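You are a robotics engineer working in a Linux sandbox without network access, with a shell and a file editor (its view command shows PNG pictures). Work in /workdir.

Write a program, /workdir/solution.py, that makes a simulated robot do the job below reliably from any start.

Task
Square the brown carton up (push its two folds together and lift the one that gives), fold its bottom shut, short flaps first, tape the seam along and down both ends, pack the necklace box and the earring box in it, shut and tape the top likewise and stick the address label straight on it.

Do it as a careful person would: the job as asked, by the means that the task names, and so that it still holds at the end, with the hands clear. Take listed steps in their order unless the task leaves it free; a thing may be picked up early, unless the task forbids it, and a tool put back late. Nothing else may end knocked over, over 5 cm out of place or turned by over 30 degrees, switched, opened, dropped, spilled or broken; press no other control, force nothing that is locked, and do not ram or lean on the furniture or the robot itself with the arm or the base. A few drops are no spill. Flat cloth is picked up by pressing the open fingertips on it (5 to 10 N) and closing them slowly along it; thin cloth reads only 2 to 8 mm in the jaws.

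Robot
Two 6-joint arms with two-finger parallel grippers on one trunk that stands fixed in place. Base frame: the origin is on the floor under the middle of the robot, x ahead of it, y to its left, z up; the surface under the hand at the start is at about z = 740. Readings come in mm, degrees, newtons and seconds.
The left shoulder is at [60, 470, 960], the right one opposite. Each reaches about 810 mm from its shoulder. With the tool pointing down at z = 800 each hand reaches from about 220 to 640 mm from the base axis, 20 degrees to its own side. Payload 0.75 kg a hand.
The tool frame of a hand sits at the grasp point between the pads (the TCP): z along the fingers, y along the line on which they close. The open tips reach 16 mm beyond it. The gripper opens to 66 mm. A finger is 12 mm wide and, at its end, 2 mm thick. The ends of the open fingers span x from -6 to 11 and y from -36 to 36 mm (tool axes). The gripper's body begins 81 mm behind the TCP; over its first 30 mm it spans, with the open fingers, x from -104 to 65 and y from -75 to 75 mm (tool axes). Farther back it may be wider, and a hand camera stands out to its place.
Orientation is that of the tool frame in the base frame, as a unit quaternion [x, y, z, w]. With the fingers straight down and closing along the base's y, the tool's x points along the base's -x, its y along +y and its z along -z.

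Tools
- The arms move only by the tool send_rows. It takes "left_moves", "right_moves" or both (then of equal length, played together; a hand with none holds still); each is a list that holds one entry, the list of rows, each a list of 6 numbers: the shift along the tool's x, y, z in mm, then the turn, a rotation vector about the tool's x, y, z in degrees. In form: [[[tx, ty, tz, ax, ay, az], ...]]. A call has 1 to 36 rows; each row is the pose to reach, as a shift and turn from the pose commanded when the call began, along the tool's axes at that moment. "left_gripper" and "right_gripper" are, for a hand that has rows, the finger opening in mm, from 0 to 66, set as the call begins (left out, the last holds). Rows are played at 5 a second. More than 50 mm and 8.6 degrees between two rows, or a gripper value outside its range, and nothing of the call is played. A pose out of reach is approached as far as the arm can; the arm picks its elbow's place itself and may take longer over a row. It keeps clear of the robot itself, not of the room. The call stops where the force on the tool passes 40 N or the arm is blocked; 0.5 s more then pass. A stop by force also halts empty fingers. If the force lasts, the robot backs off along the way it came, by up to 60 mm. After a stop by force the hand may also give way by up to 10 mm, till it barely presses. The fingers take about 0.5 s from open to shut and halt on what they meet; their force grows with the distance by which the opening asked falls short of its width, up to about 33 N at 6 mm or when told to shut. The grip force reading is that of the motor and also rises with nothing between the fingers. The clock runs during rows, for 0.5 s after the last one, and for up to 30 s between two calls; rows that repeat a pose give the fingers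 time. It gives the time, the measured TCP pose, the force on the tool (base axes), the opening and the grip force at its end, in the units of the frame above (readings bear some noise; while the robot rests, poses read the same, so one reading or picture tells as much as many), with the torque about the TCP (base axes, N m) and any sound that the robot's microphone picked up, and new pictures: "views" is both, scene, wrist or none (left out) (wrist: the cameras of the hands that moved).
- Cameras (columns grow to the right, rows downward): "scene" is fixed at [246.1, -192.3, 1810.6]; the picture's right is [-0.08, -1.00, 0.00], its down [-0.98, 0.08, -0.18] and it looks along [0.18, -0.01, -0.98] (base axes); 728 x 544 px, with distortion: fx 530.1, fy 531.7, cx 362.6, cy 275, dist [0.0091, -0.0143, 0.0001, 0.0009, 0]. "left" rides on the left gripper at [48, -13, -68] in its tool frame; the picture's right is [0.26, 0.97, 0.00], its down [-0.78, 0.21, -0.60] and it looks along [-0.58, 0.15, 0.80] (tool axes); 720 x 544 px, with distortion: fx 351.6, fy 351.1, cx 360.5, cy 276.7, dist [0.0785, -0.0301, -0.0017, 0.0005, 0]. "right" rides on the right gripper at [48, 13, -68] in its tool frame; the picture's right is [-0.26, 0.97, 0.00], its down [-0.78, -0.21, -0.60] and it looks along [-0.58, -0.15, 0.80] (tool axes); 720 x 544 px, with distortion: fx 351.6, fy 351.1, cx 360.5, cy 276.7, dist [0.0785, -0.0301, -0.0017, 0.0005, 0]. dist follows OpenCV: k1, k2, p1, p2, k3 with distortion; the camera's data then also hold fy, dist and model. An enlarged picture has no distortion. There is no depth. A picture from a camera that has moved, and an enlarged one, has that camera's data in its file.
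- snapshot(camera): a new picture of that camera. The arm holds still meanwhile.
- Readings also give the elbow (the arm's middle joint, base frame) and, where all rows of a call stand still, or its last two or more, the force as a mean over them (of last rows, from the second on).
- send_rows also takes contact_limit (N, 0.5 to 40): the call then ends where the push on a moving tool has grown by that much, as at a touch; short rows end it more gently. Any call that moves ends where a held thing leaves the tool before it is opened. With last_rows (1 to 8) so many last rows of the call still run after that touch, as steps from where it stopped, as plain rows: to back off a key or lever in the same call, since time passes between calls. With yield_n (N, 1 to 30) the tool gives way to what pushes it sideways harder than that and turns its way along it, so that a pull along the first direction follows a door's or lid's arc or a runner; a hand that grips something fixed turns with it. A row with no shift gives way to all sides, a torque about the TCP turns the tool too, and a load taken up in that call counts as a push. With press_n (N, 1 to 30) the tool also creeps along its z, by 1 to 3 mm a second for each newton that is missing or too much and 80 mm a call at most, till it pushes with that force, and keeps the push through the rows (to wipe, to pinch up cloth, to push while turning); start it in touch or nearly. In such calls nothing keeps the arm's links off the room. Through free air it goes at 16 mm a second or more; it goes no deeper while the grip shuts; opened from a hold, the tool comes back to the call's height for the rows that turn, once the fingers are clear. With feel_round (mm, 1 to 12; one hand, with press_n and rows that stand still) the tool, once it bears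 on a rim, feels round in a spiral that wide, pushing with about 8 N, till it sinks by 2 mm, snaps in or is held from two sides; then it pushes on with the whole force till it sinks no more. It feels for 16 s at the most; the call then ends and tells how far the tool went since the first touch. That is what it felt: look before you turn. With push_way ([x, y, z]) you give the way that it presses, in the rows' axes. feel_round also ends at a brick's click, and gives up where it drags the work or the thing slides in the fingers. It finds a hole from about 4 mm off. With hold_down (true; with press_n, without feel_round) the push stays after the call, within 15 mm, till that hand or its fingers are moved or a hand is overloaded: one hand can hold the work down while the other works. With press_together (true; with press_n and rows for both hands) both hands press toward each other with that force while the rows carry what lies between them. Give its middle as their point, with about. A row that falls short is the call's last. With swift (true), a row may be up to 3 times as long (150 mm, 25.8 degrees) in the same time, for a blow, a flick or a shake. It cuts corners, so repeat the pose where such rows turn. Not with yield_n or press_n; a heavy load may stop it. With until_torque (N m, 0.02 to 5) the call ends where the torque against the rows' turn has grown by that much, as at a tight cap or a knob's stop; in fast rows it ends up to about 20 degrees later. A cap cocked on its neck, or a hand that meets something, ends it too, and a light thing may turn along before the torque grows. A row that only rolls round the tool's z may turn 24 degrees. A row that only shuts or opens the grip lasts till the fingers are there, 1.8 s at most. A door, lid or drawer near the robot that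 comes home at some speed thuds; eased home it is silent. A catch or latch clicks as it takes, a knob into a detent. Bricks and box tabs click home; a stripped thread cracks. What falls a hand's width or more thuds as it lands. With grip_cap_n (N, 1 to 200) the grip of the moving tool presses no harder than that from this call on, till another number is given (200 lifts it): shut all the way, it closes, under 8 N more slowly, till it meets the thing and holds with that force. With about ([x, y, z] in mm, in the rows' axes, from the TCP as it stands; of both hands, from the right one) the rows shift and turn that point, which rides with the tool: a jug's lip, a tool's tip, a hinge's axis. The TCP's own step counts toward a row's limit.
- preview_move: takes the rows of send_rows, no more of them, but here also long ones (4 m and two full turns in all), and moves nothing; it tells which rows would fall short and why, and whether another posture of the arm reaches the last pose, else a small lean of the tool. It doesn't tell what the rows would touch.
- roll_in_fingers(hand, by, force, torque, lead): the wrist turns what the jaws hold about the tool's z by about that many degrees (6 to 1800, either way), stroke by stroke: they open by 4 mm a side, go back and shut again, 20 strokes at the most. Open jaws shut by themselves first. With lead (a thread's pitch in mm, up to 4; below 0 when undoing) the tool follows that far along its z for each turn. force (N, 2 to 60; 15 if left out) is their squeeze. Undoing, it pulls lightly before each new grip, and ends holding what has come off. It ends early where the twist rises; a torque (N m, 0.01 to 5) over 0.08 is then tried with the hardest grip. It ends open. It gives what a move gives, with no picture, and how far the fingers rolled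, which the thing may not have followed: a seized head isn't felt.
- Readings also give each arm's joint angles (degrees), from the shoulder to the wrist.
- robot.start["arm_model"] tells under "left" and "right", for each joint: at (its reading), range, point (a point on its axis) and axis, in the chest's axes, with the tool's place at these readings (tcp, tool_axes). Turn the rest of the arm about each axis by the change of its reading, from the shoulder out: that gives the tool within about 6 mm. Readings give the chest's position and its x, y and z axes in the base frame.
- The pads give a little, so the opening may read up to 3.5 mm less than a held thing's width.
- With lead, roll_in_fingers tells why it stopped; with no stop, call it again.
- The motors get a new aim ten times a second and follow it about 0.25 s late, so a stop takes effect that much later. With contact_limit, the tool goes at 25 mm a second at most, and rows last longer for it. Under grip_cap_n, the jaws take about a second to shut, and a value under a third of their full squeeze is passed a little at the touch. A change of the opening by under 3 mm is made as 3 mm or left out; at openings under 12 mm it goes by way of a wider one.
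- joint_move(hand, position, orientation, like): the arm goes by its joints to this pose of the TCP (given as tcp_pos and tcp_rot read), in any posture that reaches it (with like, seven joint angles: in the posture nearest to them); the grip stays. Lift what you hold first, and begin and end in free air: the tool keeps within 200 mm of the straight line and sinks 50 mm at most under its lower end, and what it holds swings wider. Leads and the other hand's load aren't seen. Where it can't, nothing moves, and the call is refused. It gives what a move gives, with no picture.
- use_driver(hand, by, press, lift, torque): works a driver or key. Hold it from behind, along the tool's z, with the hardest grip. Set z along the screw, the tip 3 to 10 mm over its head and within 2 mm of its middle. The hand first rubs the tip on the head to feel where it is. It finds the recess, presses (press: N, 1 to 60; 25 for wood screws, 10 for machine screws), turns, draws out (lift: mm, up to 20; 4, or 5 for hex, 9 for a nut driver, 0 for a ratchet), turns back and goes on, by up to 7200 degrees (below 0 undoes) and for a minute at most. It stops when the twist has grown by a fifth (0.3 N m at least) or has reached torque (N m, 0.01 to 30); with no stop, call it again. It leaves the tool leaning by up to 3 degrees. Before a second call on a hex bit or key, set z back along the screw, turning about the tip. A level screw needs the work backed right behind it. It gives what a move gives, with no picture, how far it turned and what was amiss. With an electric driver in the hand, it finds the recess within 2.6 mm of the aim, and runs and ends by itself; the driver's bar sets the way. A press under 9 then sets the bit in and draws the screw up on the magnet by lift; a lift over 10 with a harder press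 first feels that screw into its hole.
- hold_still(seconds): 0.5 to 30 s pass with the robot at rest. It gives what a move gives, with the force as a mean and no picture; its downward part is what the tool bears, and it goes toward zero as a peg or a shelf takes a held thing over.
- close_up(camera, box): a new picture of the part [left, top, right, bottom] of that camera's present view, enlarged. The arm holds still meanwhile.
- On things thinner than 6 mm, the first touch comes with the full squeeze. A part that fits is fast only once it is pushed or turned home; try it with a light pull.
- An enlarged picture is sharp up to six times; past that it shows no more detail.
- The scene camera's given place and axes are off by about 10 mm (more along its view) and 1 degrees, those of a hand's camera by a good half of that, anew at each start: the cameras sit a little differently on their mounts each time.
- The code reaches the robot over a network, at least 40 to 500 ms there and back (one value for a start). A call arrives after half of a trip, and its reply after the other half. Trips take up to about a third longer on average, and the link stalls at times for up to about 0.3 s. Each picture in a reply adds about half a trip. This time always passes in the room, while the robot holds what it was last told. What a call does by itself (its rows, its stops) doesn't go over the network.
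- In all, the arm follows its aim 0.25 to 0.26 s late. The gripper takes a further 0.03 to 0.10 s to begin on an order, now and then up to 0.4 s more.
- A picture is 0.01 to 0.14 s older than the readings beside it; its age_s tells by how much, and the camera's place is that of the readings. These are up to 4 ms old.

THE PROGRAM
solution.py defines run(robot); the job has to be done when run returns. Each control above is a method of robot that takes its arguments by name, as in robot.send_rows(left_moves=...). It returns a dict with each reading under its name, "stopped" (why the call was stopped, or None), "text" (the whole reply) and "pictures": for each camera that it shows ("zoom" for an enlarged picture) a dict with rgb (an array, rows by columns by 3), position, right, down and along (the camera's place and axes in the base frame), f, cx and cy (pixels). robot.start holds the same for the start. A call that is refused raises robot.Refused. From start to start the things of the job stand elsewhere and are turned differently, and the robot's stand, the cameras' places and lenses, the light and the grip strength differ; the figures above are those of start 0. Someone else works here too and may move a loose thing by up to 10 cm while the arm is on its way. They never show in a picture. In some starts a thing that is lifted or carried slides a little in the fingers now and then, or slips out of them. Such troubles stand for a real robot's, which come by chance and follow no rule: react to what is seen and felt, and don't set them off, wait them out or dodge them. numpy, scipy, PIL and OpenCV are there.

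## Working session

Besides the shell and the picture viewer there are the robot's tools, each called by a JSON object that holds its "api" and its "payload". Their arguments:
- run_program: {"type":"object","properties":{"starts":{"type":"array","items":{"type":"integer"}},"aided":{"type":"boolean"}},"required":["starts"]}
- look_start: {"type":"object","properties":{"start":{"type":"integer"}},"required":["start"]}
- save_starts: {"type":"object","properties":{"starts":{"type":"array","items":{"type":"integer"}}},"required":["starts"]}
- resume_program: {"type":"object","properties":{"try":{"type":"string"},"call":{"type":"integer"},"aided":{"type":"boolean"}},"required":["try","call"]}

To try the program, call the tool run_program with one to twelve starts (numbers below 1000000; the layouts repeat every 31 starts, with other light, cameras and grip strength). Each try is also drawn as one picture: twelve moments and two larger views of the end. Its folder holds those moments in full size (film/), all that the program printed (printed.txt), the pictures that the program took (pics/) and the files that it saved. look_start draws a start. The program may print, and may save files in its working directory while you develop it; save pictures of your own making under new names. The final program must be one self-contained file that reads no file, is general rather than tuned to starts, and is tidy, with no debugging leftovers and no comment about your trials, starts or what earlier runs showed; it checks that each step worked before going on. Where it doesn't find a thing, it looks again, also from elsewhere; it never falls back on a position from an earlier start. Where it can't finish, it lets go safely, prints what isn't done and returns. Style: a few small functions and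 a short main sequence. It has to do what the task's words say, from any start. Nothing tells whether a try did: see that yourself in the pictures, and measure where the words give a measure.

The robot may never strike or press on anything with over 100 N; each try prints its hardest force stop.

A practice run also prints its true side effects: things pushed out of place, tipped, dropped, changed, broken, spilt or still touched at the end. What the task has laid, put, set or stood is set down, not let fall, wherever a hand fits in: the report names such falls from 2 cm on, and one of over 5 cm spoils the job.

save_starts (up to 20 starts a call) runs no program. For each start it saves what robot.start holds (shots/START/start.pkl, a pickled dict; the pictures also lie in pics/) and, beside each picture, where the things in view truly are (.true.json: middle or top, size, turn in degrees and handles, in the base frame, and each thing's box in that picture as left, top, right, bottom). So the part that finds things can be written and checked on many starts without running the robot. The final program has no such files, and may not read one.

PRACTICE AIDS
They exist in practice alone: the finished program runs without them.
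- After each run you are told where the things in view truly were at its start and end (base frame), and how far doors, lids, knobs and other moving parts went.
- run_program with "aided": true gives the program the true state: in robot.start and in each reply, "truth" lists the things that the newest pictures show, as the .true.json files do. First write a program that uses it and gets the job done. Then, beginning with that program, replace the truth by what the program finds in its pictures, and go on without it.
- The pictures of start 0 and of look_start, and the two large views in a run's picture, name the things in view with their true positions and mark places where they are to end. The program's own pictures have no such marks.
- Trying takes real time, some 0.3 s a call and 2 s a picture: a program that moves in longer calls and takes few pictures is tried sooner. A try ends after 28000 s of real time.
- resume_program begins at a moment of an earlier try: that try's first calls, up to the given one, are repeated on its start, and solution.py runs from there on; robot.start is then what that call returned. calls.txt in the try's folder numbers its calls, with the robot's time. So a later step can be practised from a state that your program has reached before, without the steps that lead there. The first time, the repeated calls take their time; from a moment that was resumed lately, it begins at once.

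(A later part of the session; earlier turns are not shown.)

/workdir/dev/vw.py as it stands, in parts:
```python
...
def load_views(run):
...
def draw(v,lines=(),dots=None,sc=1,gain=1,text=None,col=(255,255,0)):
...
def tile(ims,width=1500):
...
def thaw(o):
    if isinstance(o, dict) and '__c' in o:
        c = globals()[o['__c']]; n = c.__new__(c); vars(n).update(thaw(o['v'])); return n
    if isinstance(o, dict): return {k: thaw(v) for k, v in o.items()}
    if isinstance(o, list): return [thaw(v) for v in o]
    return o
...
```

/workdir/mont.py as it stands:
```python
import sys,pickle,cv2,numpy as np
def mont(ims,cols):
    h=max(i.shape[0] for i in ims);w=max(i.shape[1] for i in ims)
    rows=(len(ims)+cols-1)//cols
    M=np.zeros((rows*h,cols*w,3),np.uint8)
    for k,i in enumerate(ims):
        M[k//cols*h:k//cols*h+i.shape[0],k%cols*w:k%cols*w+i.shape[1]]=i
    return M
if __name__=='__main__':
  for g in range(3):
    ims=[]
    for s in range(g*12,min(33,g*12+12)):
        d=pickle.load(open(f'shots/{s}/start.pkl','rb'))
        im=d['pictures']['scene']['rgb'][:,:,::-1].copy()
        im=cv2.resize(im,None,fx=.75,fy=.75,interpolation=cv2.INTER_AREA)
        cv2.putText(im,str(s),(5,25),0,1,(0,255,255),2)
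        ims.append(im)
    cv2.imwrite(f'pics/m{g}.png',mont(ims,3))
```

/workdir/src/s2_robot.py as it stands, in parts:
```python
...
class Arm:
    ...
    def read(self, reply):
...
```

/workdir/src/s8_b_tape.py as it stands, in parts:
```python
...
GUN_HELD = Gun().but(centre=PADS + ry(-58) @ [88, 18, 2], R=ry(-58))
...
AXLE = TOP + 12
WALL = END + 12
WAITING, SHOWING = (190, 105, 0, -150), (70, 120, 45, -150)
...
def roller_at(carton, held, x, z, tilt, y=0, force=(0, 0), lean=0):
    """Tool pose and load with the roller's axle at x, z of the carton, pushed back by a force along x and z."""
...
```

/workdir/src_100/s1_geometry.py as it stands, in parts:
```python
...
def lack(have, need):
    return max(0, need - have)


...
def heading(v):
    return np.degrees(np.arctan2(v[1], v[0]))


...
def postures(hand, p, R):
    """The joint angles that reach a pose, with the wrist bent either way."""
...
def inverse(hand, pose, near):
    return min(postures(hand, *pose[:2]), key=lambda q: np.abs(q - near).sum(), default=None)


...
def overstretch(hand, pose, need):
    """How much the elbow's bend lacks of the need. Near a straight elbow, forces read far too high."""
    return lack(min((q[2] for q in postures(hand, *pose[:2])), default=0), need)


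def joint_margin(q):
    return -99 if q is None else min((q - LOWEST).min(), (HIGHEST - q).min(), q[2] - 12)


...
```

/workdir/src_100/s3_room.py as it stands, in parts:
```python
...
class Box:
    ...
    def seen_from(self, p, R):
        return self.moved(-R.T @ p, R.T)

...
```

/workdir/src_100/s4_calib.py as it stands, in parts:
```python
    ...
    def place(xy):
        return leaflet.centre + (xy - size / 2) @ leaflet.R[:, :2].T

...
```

```bash
cd /workdir; W=170 ./lg 101_start24 285 720 | grep -E "seat|roll |taped|TAPE|TROUBLE"; echo; W=170 ./lg 101_start37 700 900 | grep -E "seat|roll |taped|TAPE|TROUBLE"; echo;  W=170 ./lg 101_start46 680 880 | grep -E "seat|roll |taped|TAPE|TROUBLE"
```

```text
320 seat [6.6 -0.1 10.1] turn 5.5 q0.58 s2 err in gun [1.9 -2.2 -9.2] truth 40 84 [954,1266] F30
324 roll (15,64.25) rips 1 e [-0.5 -2 0.3] op 21.8
325 roll (15,64.25) rips 0 e [-1.9 -3.1 0.8] op 21.8
326 roll (100,64.25) rips 2 e [-1.9 -3.5 0.9] op 21.8
328 roll (120.5,42) rips 1 e [-4.1 -3 4.9] op 22.8
329 roll (122.5,0) rips 2 e [-3.5 -1.4 1.7] op 22.8
336 TAPE_NEAR_HALF
351 seat [4 -0.3 13.6] turn 8.1 q0.65 s3.7 err in gun [-2.8 4.5 -7.8] truth -28 88 [956,1271] F32
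363 roll (-120.5,2) rips 0 e [0.6 -1.9 -4.6] op 22.9
364 roll (-122.5,53) rips 2 e [-0.2 0.2 -0.3] op 21.8
377 roll (-88,64.25) rips 0 e [-0.1 -3.2 5.6] op 21.8
378 roll (-88,64.25) rips 0 e [-0.1 -3.6 3 ] op 21.8
379 roll (30,64.25) rips 0 e [-3.7 -4.8 1.7] op 21.8
382 roll (-88,64.25) rips 0 e [-0.8 -3.8 3.2] op 21.8
383 roll (-88,64.25) rips 0 e [0.2 -7 2.9] op 21.8
384 roll (30,64.25) rips 0 e [-4.4 -4.8 1.9] op 21.8
387 roll (-88,64.25) rips 0 e [-0.8 -3.2 3.1] op 21.8
388 roll (-88,64.25) rips 0 e [-0.5 -5.6 3 ] op 21.8
389 roll (30,64.25) rips 0 e [-4.2 -6.4 1.2] op 21.8
413 taped [48 0 52.2] False view 136
416 taped [-48 0 52.2] False view 137
418 TROUBLE Trouble('a part of the seam has no tape') ['shut_and_tape:2373']
440 taped [48 0 52.2] False view 153
443 taped [-48 0 52.2] False view 154
445 TAPE_FAR_HALF
484 seat [9.4 0.2 11.8] turn 5.9 q0.60 s2 err in gun [3.7 -1.9 -8.1] truth 41 85 [950,1262] F44
488 roll (15,64.25) rips 1 e [1.4 -1.7 -1.6] op 21.8
489 roll (15,64.25) rips 0 e [-1 -3.7 2.3] op 21.8
490 roll (100,64.25) rips 3 e [-0.9 -4.4 0.4] op 21.9
492 roll (120.5,47) rips 0 e [-4 -4.9 9 ] op 22.6
493 roll (122.5,0) rips 2 e [-1.4 -1.2 1.1] op 22.8
500 TAPE_NEAR_HALF
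515 seat [3.8 0.2 12.9] turn 7.2 q0.66 s3.7 err in gun [-2.8 4.8 -8.1] truth -43 89 [955,1270] F46
527 roll (-120.5,2) rips 0 e [0 -3.3 -4.3] op 23.1
528 roll (-122.5,53) rips 2 e [-1.2 -0.1 -4.8] op 21.8
541 roll (-88,64.25) rips 0 e [3.4 -3.7 5.9] op 21.8
542 roll (-88,64.25) rips 0 e [3.7 -6.1 2.3] op 21.8
543 roll (30,64.25) rips 0 e [1.2 -6.9 2 ] op 21.8
546 roll (-88,64.25) rips 0 e [2.7 -3.8 2.2] op 21.8
547 roll (-88,64.25) rips 0 e [3.5 -5.4 2.2] op 21.8
548 roll (30,64.25) rips 0 e [0.4 -7.9 2.1] op 21.8
551 roll (-88,64.25) rips 0 e [3.1 -4.3 2 ] op 21.8
552 roll (-88,64.25) rips 0 e [3.8 -5.3 2.2] op 21.8
553 roll (30,64.25) rips 0 e [-1.3 -8.8 2 ] op 21.8
577 taped [48 0 52.2] False view 188
580 taped [-48 0 52.2] False view 189
582 TROUBLE Trouble('a part of the seam has no tape') ['shut_and_tape:2373']
604 taped [48 0 52.2] False view 205
607 taped [-48 0 52.2] False view 206
609 TAPE_FAR_HALF
644 seat [9.9 -0.1 9.7] turn 4.7 q0.58 s2 err in gun [4.3 -1.7 -8.4] truth 42 86 [951,1262] F58
648 roll (15,64.25) rips 0 e [0.8 -0.4 -2 ] op 21.8
649 roll (15,64.25) rips 1 e [-0.9 -2.3 2 ] op 21.8
650 roll (100,64.25) rips 3 e [-3 -2.3 1.6] op 21.8
652 roll (120.5,37) rips 1 e [-3.8 -3.3 3.6] op 22.8
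653 roll (122.5,0) rips 2 e [-2.5 1 3.6] op 22.8
660 TAPE_NEAR_HALF
672 seat [4.5 -0.5 10.9] turn 6.7 q0.65 s3.7 err in gun [-2.8 4.4 -9.1] truth -36 89 [953,1268] F60
684 roll (-120.5,2) rips 0 e [1 -3 -2] op 23.2
685 roll (-122.5,53) rips 2 e [-0.2 0.8 -1 ] op 21.8
698 roll (-88,64.25) rips 1 e [1.1 -2.7 6.4] op 21.8
699 roll (-88,64.25) rips 0 e [2.8 -5 2.2] op 21.8
700 roll (30,64.25) rips 1 e [-2.7 -5.6 1.5] op 21.8
703 roll (-88,64.25) rips 1 e [0.1 -3 1.9] op 21.8
704 roll (-88,64.25) rips 0 e [0.9 -3.5 2 ] op 21.8
705 roll (30,64.25) rips 3 e [-3.6 -6 1.2] op 21.8

702 roll (15,64.25) rips 1 e [-2.1 -0.8 2.9] op 21.6
703 roll (15,64.25) rips 0 e [-3.5 -1.4 3.8] op 21.6
704 roll (100,64.25) rips 2 e [-4.4 -2.8 2.7] op 21.8
706 roll (120.5,42) rips 1 e [-1.5 -2.8 0.7] op 22.9
707 roll (122.5,0) rips 2 e [-5.2 0.5 -1.3] op 22.6
714 TAPE_NEAR_HALF
728 seat [2.7 0.4 9.4] turn 5.4 q0.68 s4.3 err in gun [-4.7 4.4 2.9] truth -30 89 [875,1190] F72
739 roll (-120.5,2) rips 1 e [-1.1 -2.7 -4 ] op 22.9
740 roll (-122.5,53) rips 2 e [0.5 2.1 -5.7] op 21.8
753 roll (-88,64.25) rips 0 e [0.1 -2.8 9.2] op 21.6
754 roll (-88,64.25) rips 0 e [0.1 -1.5 2.5] op 21.6
755 roll (30,64.25) rips 0 e [-2.9 -4.3 2.7] op 21.6
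758 roll (-88,64.25) rips 0 e [-0.3 -1.8 2.6] op 21.6
759 roll (-88,64.25) rips 0 e [-0.7 -3 2.5] op 21.6
760 roll (30,64.25) rips 0 e [-2.6 -5.1 2.6] op 21.6
763 roll (-88,64.25) rips 1 e [0.7 -1.3 2.6] op 21.6
764 roll (-88,64.25) rips 0 e [0.2 -3.1 2.6] op 21.6
765 roll (30,64.25) rips 2 e [-3.6 -6 2.2] op 21.6
788 taped [48 0 52.2] True view 266
788 taped [108.5 0 28 ] True view 266
791 taped [-48 0 52.2] False view 267
793 TROUBLE Trouble('a part of the seam has no tape') ['shut_top:2390','shut_and_tape:2373']
832 taped [48 0 52.2] True view 285
832 taped [108.5 0 28 ] True view 285
835 taped [-48 0 52.2] False view 286
837 TAPE_NEAR_HALF
867 seat [-3.8 0.1 8.2] turn 4.4 q0.68 s4.2 err in gun [-4.4 0 2.6] truth 42 86 [882,1193] F82
879 roll (-120.5,2) rips 1 e [-1.2 -3.3 -0.7] op 22.9
880 roll (-122.5,53) rips 2 e [1 1.6 -0.5] op 21.6
892 roll (-88,64.25) rips 1 e [1.9 -2.3 6.7] op 21.6
893 roll (-88,64.25) rips 1 e [2.5 -3.7 2.3] op 21.6
894 roll (30,64.25) rips 3 e [-1.2 -4.5 2.5] op 21.6

680 roll (15,64.25) rips 1 e [-4.2 -4.4 5.8] op 21.6
681 roll (15,64.25) rips 0 e [-3.8 -5.4 3 ] op 21.6
682 roll (100,64.25) rips 2 e [-4.8 -3.1 0.3] op 22.1
684 roll (120.5,42) rips 1 e [-2.5 -3.5 0.6] op 23
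685 roll (122.5,0) rips 3 e [-5 -1.1 -2.6] op 23
692 TAPE_NEAR_HALF
706 seat [3 0 17.6] turn 8.5 q0.62 s4.4 err in gun [-3.7 8.8 -1.3] truth -29 88 [876,1195] F68
716 roll (-120.5,2) rips 0 e [-0.2 -3.1 -2.8] op 23
717 roll (-122.5,53) rips 0 e [-0.8 1.3 -2.1] op 21.9
719 roll (-120.5,2) rips 0 e [-0 -2.8 -3.2] op 23.2
720 roll (-122.5,53) rips 0 e [-1.4 1.4 -1.4] op 21.9
722 roll (-120.5,2) rips 0 e [2.2 -2.7 -1.2] op 24.2
723 roll (-122.5,53) rips 0 e [-1 0.4 -2.9] op 21.9
737 roll (-88,64.25) rips 0 e [0.5 -1.6 10.9] op 21.6
738 roll (-88,64.25) rips 0 e [-0.1 -2.7 2.7] op 21.6
739 roll (30,64.25) rips 0 e [-2.8 -3.4 2.1] op 21.6
742 roll (-88,64.25) rips 0 e [-0.1 -1.1 2.6] op 21.6
743 roll (-88,64.25) rips 0 e [-0.8 -3.8 2.5] op 21.6
744 roll (30,64.25) rips 0 e [-4.6 -4.4 1.8] op 21.6
747 roll (-88,64.25) rips 1 e [-0.7 -1.5 2.5] op 21.6
748 roll (-88,64.25) rips 0 e [-0.4 -3.9 2.6] op 21.6
749 roll (30,64.25) rips 0 e [-5 -4.8 1.5] op 21.9
773 taped [48 0 52.2] True view 250
773 taped [108.5 0 28 ] True view 250
776 taped [-48 0 52.2] False view 251
778 TROUBLE Trouble('a part of the seam has no tape') ['shut_top:2390','shut_and_tape:2373']
819 taped [48 0 52.2] True view 269
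819 taped [108.5 0 28 ] True view 269
822 taped [-48 0 52.2] False view 270
824 TAPE_NEAR_HALF
854 seat [-1.1 0.1 8 ] turn 4 q0.69 s4.3 err in gun [-4.2 0.9 -2 ] truth 39 86 [879,1189] F78
866 roll (-120.5,2) rips 1 e [-0.6 -4.5 0.8] op 23
867 roll (-122.5,53) rips 2 e [0.5 -0.5 1.2] op 21.9
878 roll (-88,64.25) rips 1 e [-0.3 -0.7 6.5] op 21.6
879 roll (-88,64.25) rips 1 e [1.2 -3 2.3] op 21.6
880 roll (30,64.25) rips 3 e [-2.7 -1.7 2.3] op 21.6
```

```bash
cd /workdir; cat > /tmp/a.py <<'E'
exec(open('dev/vw.py').read())
V=load_views('101_start24'); ims=[draw(V[i],sc=.68,text=i) for i in (136,137,188,189)]
V=load_views('101_start37'); ims+=[draw(V[i],sc=.68,text=i) for i in (267,)]
V=load_views('101_start46'); ims+=[draw(V[i],sc=.68,text=i) for i in (251,)]
tile(ims,1500)
E
python3 /tmp/a.py; cat dev/tp.py
```

```text
import re,sys,glob
for run in sys.argv[1:]:
  for f in sorted(glob.glob(f'/workdir/runs/{run}_start*/log.txt')):
    out=None; step=''
    def flush():
        if out: print(out)
    for l in open(f):
        w=l.split()
        if len(w)<3: continue
        if w[2]=='==': step=w[3]
        if w[2] in ('TAPE_FAR_HALF','TAPE_NEAR_HALF'): flush(); out=f"{f.split('/')[-2][9:]:>2} {w[0]:>4} s{step} {w[2][5]}"
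        if out is None: continue
        if w[2]=='seat':
            m=re.search(r'seat \[(.*?)\] turn (\S+) q(\S+) s(\S+).*?gun \[(.*?)\]',l)
            if m: a=[round(float(x)) for x in m[1].split()]; e=[round(float(x)) for x in m[5].split()]; out+=f' [{a[0]},{a[2]} t{float(m[2]):.0f} s{m[4]} e{e[0]},{e[1]},{e[2]}]'
        if w[2]=='roll':
            m=re.search(r'roll \((.*?), (.*?)\) rips (\d+) e \[(.*?)\] op (\S+)',l); e=[round(float(x)) for x in m[4].split()]
            top=abs(float(m[1]))<110
            out+=f" {'T' if top else 'W'}{m[3]}({e[2] if top else e[0]})"
        if w[2]=='TROUBLE': out+=' !'+l.split("'")[1][:14]; flush(); out=None
        if w[2]=='taped' and 'False' in l and out: out+=' bare'+re.search(r'\[(.*?)\]',l)[1].split()[0]
        if w[2]=='==' : flush(); out=None
    flush()
```

View /workdir/pics/a.png

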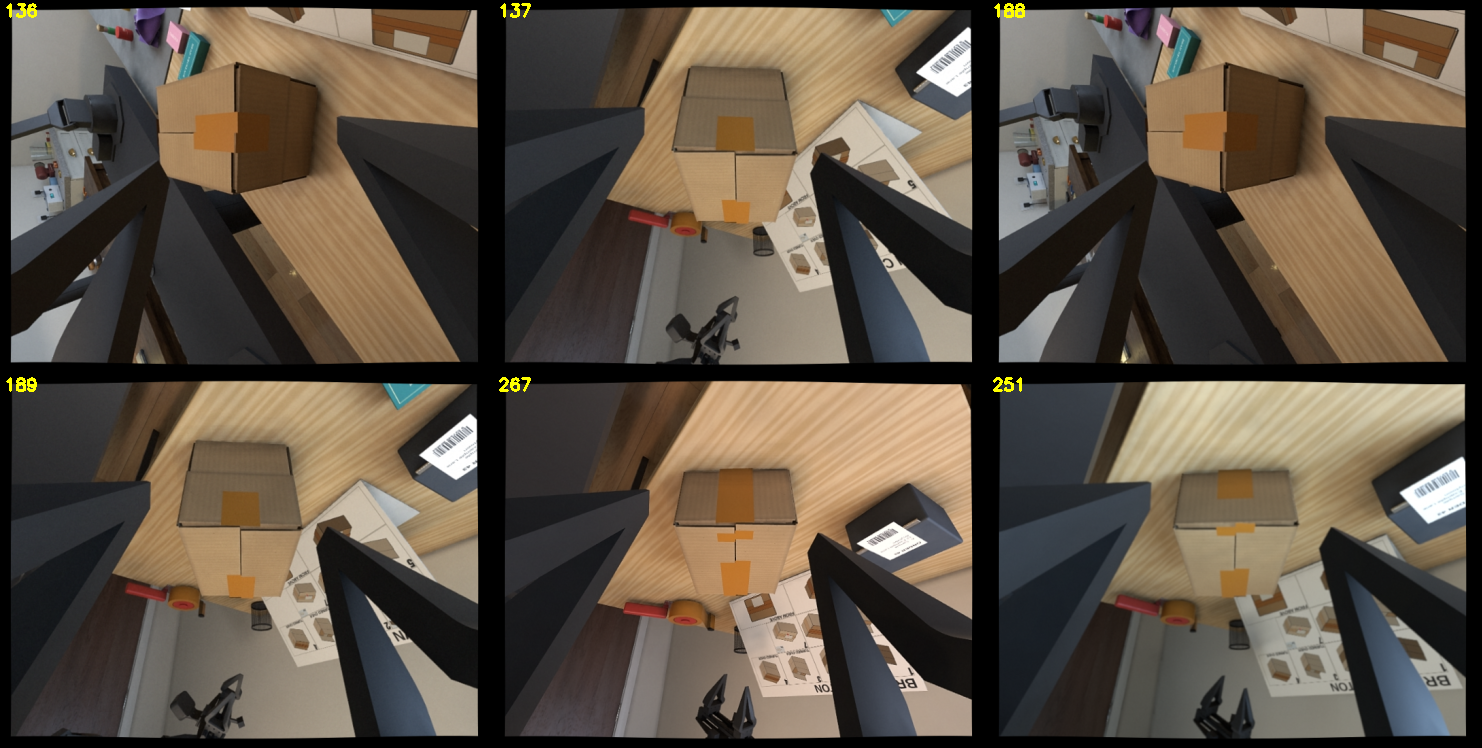

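```bash
cd /workdir; python3 dev/tp.py 100 101 | grep " N " | cut -c1-190; grep -n "def joint_lag" -A16 src/s1_geometry.py
```

```text
 0  377 s3 N [0,12 t6 s1.6 e-4,7,-5] W0(-2) W2(0) T0(6) T1(3) T3(2)
 0  697 s6 N [7,11 t4 s1.4 e-3,6,-5] W1(-1) W2(0) T1(5) T1(2) T3(3)
 1  465 s3 N [7,7 t2 s1.3 e-3,5,6] W0(0) W2(1) T1(6) T1(2) T3(2) !stopped in row
 1  958 s6 N [3,13 t6 s1.3 e-5,8,6] W1(1) W2(2) T1(7) T1(2) T3(3)
11  326 s3 N [4,12 t5 s2.2 e0,13,-3] W0(0) W2(0) T1(1) T0(1) T3(3)
11  638 s6 N [3,10 t4 s2.2 e-1,12,-5] W1(1) W2(1) T1(2) T0(2) T4(2)
12  402 s3 N [6,12 t6 s1.3 e-2,3,-3] W0(-2) W2(0) T1(6) T1(2) T3(1)
12  721 s6 N [6,10 t6 s1.3 e-2,4,-2] W1(0) W2(3) T1(5) T0(3) T3(2)
16  355 s3 N [5,12 t7 s1.4 e-1,5,2] W0(0) W2(0) T1(5) T0(2) T3(1)
16  663 s6 N [3,13 t7 s1.2 e-4,5,4] W1(1) W2(-1) T1(8) T0(2) T2(2)
17  353 s3 N [3,14 t6 s2.1 e-2,15,-3] W0(-2) W2(0) T1(4) T1(4) T3(4)
17  660 s6 N [10,12 t5 s1.9 e-1,13,-4] W1(-2) W2(0) T1(5) T0(2) T4(2)
19  699 s3 N [3,14 t3 s2.3 e-3,4,9] W0(0) W2(1) T1(10) T1(3) T4(2)
19 1224 s6 N [12,2 t4 s2.1 e3,2,3] W1(1) W2(1) T0(6) T1(2) T3(3)
21  353 s3 N [3,8 t5 s2.1 e-2,0,1] W0(1) W2(0) T1(4) T0(4) T4(4)
21  710 s6 N [-3,9 t4 s1.8 e-4,0,4] W1(-2) W2(-1) T1(6) T1(2) T3(2)
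24  329 s3 N [2,16 t8 s1.7 e-4,6,-8] W0(0) W2(-1) T1(8) T0(2) T0(2) T0(2) T0(2) T0(2) T1(2) T0(2) T2(2) bare48. bare-48. !a part of the 
24  473 s3 N [0,13 t7 s1.6 e-4,5,-8] W0(1) W2(0) T1(7) T0(3) T4(2)
24  797 s6 N [-2,9 t6 s1.6 e-5,4,-8] W1(0) W2(0) T1(6) T0(2) T4(2)
27  332 s3 N [4,10 t4 s2.1 e-1,2,0] W0(-1) W2(0) T1(5) T0(5) T3(4)
27  643 s6 N [6,9 t6 s2.0 e1,2,0] W1(-1) W2(-1) T1(3) T1(3) T3(2)
 5  366 s3 N [3,9 t6 s2.0 e-2,4,-2] W0(0) W2(0) T1(6) T1(2) T4(2)
 5  682 s6 N [2,8 t7 s1.9 e-2,5,-1] W1(-2) W2(0) T1(5) T1(2) T3(2)
 9  366 s3 N [3,11 t7 s2.1 e-4,6,1] W0(1) W2(1) T1(6) T0(3) T4(2)
 9  680 s6 N [1,7 t6 s2.0 e0,2,0] W1(1) W2(1) T1(7) T0(2) T4(2)
19  380 s3 N [7,8 t6 s4.3 e2,3,5] W1(-1) W2(0) T1(2) T1(2) T3(2)
19  710 s6 N [6,10 t1 s4.2 e-6,4,8] W1(0) W2(-2) T1(8) T0(2) T3(3)
24  336 s3 N [4,14 t8 s3.7 e-3,4,-8] W0(1) W2(0) T0(6) T0(3) T0(2) T0(3) T0(3) T0(2) T0(3) T0(3) T0(1) bare48. bare-48. !a part of the 
24  500 s3 N [4,13 t7 s3.7 e-3,5,-8] W0(0) W2(-1) T0(6) T0(2) T0(2) T0(2) T0(2) T0(2) T0(2) T0(2) T0(2) bare48. bare-48. !a part of the 
24  660 s3 N [4,11 t7 s3.7 e-3,4,-9] W0(1) W2(0) T1(6) T0(2) T1(2) T1(2) T0(2) T3(1)
24  991 s6 N [3,12 t6 s3.6 e-2,4,-6] W1(1) W2(-1) T1(4) T0(4) T3(4)
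33  345 s3 N [0,15 t7 s3.5 e-3,11,-4] W0(1) W2(-1) T1(7) T1(2) T3(2)
33  738 s6 N [6,11 t5 s3.4 e-3,10,-4] W1(1) W2(1) T1(6) T0(2) T3(2)
34  360 s3 N [4,13 t7 s4.3 e-2,8,-2] W0(1) W2(0) T1(7) T0(2) T3(2)
34  689 s6 N [4,13 t8 s3.9 e-3,4,-3] W1(0) W2(0) T0(5) T0(3) T3(2)
35  361 s3 N [0,9 t4 s4.3 e-2,4,3] W0(-4) W2(-1) T1(4) T0(4) T4(4)
35  689 s6 N [0,9 t3 s4.3 e-3,6,2] W1(0) W2(0) T1(6) T0(2) T4(3)
37  384 s3 N [-1,7 t3 s4.2 e-5,4,3] W0(0) W2(2) T1(7) T1(3) T3(2)
37  714 s6 N [3,9 t5 s4.3 e-5,4,3] W1(-1) W2(0) T0(9) T0(2) T0(3) T0(3) T0(2) T0(3) T1(3) T0(3) T2(2) bare-48. !a part of the 
37  837 s6 N [-4,8 t4 s4.2 e-4,0,3] W1(-1) W2(1) T1(7) T1(2) T3(2)
38  354 s3 N [2,9 t5 s4.2 e-2,5,-3] W0(-1) W2(0) T1(6) T0(2) T3(1)
38  686 s6 N [-1,9 t4 s4.1 e-9,2,-4] W1(0) W2(1) T0(11) T0(2) T4(2)
39  391 s3 N [0,11 t4 s3.9 e-2,4,-1] W0(0) W2(-1) T0(11) T1(3) T3(2)
39  722 s6 N [0,-14 t2 s3.4 e-7,10,-2] !stopped in row
39  860 s6 N [-1,10 t5 s3.7 e-5,4,0] W1(-1) W2(-1) T1(7) T1(2) T3(2)
44  370 s3 N [4,14 t6 s4.2 e-2,12,-2] W0(0) W2(0) T1(5) T1(2) T3(1)
44  691 s6 N [2,12 t6 s4.3 e-3,10,-1] W1(0) W2(-2) T1(5) T0(5) T0(3) T4(2)
45  361 s3 N [2,10 t5 s4.3 e-2,6,-1] W0(1) W2(-1) T1(6) T0(2) T3(1)
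45  683 s6 N [2,15 t8 s4.4 e-1,7,-2] W1(2) W2(-1) T1(4) T0(5) T3(4)
46  363 s3 N [4,13 t7 s3.9 e-3,9,-2] W0(0) W2(0) T1(7) T1(2) T3(2)
46  692 s6 N [3,18 t8 s4.4 e-4,9,-1] W0(0) W0(-1) W0(0) W0(-1) W0(2) W0(-1) T0(11) T0(3) T0(2) T0(3) T0(2) T0(2) T1(2) T0(3) T0(2) bare-48. !a part of the 
46  824 s6 N [-1,8 t4 s4.3 e-4,1,-2] W1(-1) W2(0) T1(6) T1(2) T3(2)
204:def joint_lag(hand, q, way, load):
205-    """How far the soft joints must be told beyond q, given the way they last moved and the load on the tool."""
206-    p, R, axes, points = chain(hand, q)
207-    _, _, elbow, wrist = points[:4]
208-    masses = ((.8, (points[0] + elbow) / 2, 2), (.3, elbow * .7 + wrist * .3, 3), (.4, elbow * .2 + wrist * .8, 4),
209-              (.15, wrist + R[:, 2] * 50, 5), (.55, p - R @ [10, 0, 105], 6))
210-    own = np.zeros(6)
211-    for mass, place, count in masses:
212-        own[:count] += mass * .00981 * (np.cross(place - points, -Z) * axes).sum(1)[:count]
213-    extra = np.cross(axes, p - points) @ load[:3] / 1000 + axes @ load[3:]
214-    return SAG * own - GIVE * extra + way * (FRICTION + LOAD_FRICTION * np.abs(own + extra))
215-
216-
```

```bash
cd /workdir; cat > dev/leans.py <<'E'
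exec(open('/workdir/dev/vw.py').read())
for d in sorted(glob.glob('/workdir/runs/100_*')+glob.glob('/workdir/runs/101_*')):
    F=pickle.load(open(d+'/fits.pkl','rb')); L=open(d+'/log.txt').read().split('\n'); held=None
    for k,(idx,g,r,reach,turn,who) in enumerate(F):
        if who==['seat']:
            g0,gun=thaw(g)[0],thaw(r); R=g0.R@GUN_HELD.R.T; p=g0.centre-R@GUN_HELD.centre; held=gun.seen_from(p,R); sk=k
        elif 'tape_near_half' in who[:4] and 'engage' not in who and 'see_gun_seat' not in who:
            c=thaw(r); out=[]
            for st in ((-WALL,2,2,0,(-9.5,0)),(-WALL,53,2,0,(-9.5,0)),(-88,AXLE,10,0,(0,10.5)),(30,AXLE,15,0,(0,10.5))):
                poses={lean:roller_at(c,held,*st,lean=lean) for lean in (0,2,4,6,9,12,-3,-6)}
                q0=postures('right',*roller_at(c,held,*WAITING)[:2])[0]
                lean=min(poses,key=lambda lean:.8*abs(lean)+overstretch('right',poses[lean],52)+20*lack(joint_margin(inverse('right',poses[lean],q0)),2))
                out.append(lean)
            i=next(i for i,l in enumerate(L) if f' F{k} ' in l); rips=[]
            for l in L[i+1:]:
                if ' roll ' in l: rips.append(l.split('rips ')[1][0])
                elif 'force' not in l and 'plan' not in l: break
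            s=held.seen_from(GUN_HELD.centre,GUN_HELD.R)
            print(d[14:],k,c.place.round(),'seat',s.centre.round(),'t%.0f'%heading(s.R[[0,2],0]),'lean',out,''.join(rips))
E
python3 dev/leans.py
```

```text
100_start0 40 [389. -79. -50.] seat [ 0.  0. 12.] t6 lean [2, 9, 2, 0] 013
100_start0 74 [408. -26. -52.] seat [ 7. -0. 11.] t4 lean [4, 9, 2, 0] 113
100_start1 52 [391. -78. -49.] seat [ 7. -0.  7.] t2 lean [0, 6, 2, 0] 113
100_start1 115 [395. -32. -50.] seat [ 3.  0. 13.] t6 lean [2, 6, 0, 0] 113
100_start11 34 [411. -89. -49.] seat [ 4. -0. 12.] t5 lean [2, 6, 2, 0] 103
100_start11 68 [416. -39. -49.] seat [ 3.  0. 10.] t4 lean [2, 6, 0, 0] 104
100_start12 45 [399. -82. -52.] seat [ 6. -0. 11.] t6 lean [4, 9, 4, 0] 113
100_start12 80 [404. -43. -50.] seat [ 6.  1. 10.] t6 lean [2, 6, 0, 0] 103
100_start16 38 [394. -80. -50.] seat [ 5. -0. 12.] t7 lean [4, 9, 4, 2] 103
100_start16 72 [406. -26. -51.] seat [ 3. -0. 13.] t7 lean [6, 9, 4, 0] 102
100_start17 37 [390. -77. -48.] seat [ 3. -0. 14.] t6 lean [2, 6, 2, 0] 113
100_start17 70 [421. -32. -50.] seat [10.  0. 12.] t5 lean [4, 9, 2, 0] 104
100_start19 72 [396. -76. -49.] seat [ 3.  0. 14.] t3 lean [0, 6, 2, 0] 114
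100_start19 123 [387. -26. -48.] seat [12.  0.  2.] t4 lean [2, 6, 2, 0] 013
100_start21 37 [ 400. -132.  -48.] seat [ 3. -0.  8.] t5 lean [0, 0, 0, 0] 104
100_start21 77 [378. -45. -52.] seat [-3.  0.  9.] t4 lean [0, 4, 0, 0] 113
100_start24 34 [386. -81. -50.] seat [ 2.  1. 15.] t8 lean [4, 9, 4, 0] 100000102
100_start24 48 [382. -76. -51.] seat [ 0. -0. 13.] t7 lean [4, 9, 2, 0] 104
100_start24 82 [400. -43. -52.] seat [-2.  0.  9.] t6 lean [2, 6, 0, 0] 104
100_start27 35 [391. -75. -49.] seat [ 5. -0. 10.] t4 lean [2, 6, 2, 0] 103
100_start27 68 [410. -26. -51.] seat [ 6. -0.  9.] t6 lean [6, 9, 4, 0] 113
100_start5 39 [395. -83. -52.] seat [ 3. -0.  9.] t6 lean [4, 9, 4, 0] 114
100_start5 72 [397. -42. -51.] seat [ 2. -0.  8.] t7 lean [4, 6, 2, 0] 113
100_start9 39 [394. -90. -51.] seat [ 3. -0. 11.] t7 lean [2, 9, 2, 0] 104
100_start9 72 [401. -32. -52.] seat [1. 0. 7.] t6 lean [4, 9, 2, 0] 104
101_start19 39 [387. -75. -50.] seat [ 7. -0.  8.] t6 lean [4, 9, 4, 0] 113
101_start19 73 [401. -29. -50.] seat [ 6.  0. 10.] t1 lean [0, 4, 0, 0] 103
101_start24 34 [402. -87. -53.] seat [ 4. -0. 14.] t8 lean [4, 9, 4, 2] 000000000
101_start24 48 [404. -85. -51.] seat [ 4.  0. 13.] t7 lean [4, 9, 4, 2] 000000000
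101_start24 62 [404. -86. -51.] seat [ 5. -0. 11.] t7 lean [4, 9, 4, 2] 101103
101_start24 95 [399. -38. -54.] seat [ 3. -0. 12.] t7 lean [4, 9, 2, 0] 103
101_start33 35 [395. -86. -50.] seat [ 0. -0. 15.] t7 lean [2, 6, 2, 0] 113
101_start33 76 [395. -46. -52.] seat [ 6.  0. 11.] t5 lean [2, 6, 0, 0] 103
101_start34 37 [393. -78. -49.] seat [ 4.  0. 13.] t7 lean [4, 9, 4, 2] 103
101_start34 70 [410. -32. -50.] seat [ 3.  0. 13.] t8 lean [4, 9, 4, 0] 003
101_start35 37 [390. -84. -49.] seat [-1. -0.  9.] t4 lean [0, 4, 0, 0] 104
101_start35 70 [408. -18. -51.] seat [-0.  0.  9.] t3 lean [4, 9, 2, 0] 104
101_start37 41 [393. -67. -51.] seat [-1. -0.  7.] t3 lean [2, 9, 2, 0] 113
101_start37 74 [406. -25. -51.] seat [3. 0. 9.] t5 lean [4, 9, 2, 0] 000000102
101_start37 84 [390. -44. -53.] seat [-4.  0.  8.] t4 lean [0, 4, 0, 0] 113
101_start38 37 [392. -72. -51.] seat [2. 0. 9.] t5 lean [4, 9, 4, 0] 103
101_start38 70 [415. -44. -49.] seat [-1. -0.  9.] t4 lean [0, 4, 0, 0] 004
101_start39 40 [391. -83. -49.] seat [-0. -0. 11.] t4 lean [0, 6, 0, 0] 013
101_start39 85 [373. -43. -53.] seat [-1. -0. 10.] t5 lean [0, 4, 0, 0] 113
101_start44 38 [395. -79. -49.] seat [ 4. -0. 13.] t6 lean [2, 9, 4, 2] 113
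101_start44 71 [400. -42. -53.] seat [ 1. -1. 13.] t6 lean [4, 6, 0, 0] 1004
101_start45 37 [393. -79. -51.] seat [ 2. -0. 10.] t5 lean [2, 6, 2, 0] 103
101_start45 70 [392. -43. -49.] seat [ 2. -0. 15.] t8 lean [2, 6, 0, 0] 103
101_start46 37 [397. -82. -52.] seat [ 4. -0. 13.] t7 lean [4, 9, 4, 0] 113
101_start46 70 [403. -26. -52.] seat [ 3.  0. 18.] t8 lean [6, 9, 4, 0] 000000100
101_start46 80 [391. -44. -52.] seat [-1.  0.  8.] t4 lean [0, 4, 0, 0] 113
```

```bash
cd /workdir; wc -l src/*; ls
```

```text
    30 src/dv_b1.py
    20 src/dv_c1.py
    18 src/dv_c2.py
    23 src/dv_c3.py
    28 src/dv_hooks.py
   134 src/dv_run.py
    20 src/dv_survey.py
   216 src/s1_geometry.py
   221 src/s2_robot.py
   205 src/s3_room.py
   139 src/s4_calib.py
   210 src/s5_vision.py
   237 src/s6_things.py
   155 src/s7_senses.py
   563 src/s8_a_carton.py
   372 src/s8_b_tape.py
   161 src/s9_main.py
  2752 total
__pycache__
dev
lg
mk
mkr
mks
mont.py
out
pics
runs
shots
show
solution.py
src
src_089
src_090
src_091
src_092
src_093
src_094
src_100
start0
summ.py
```

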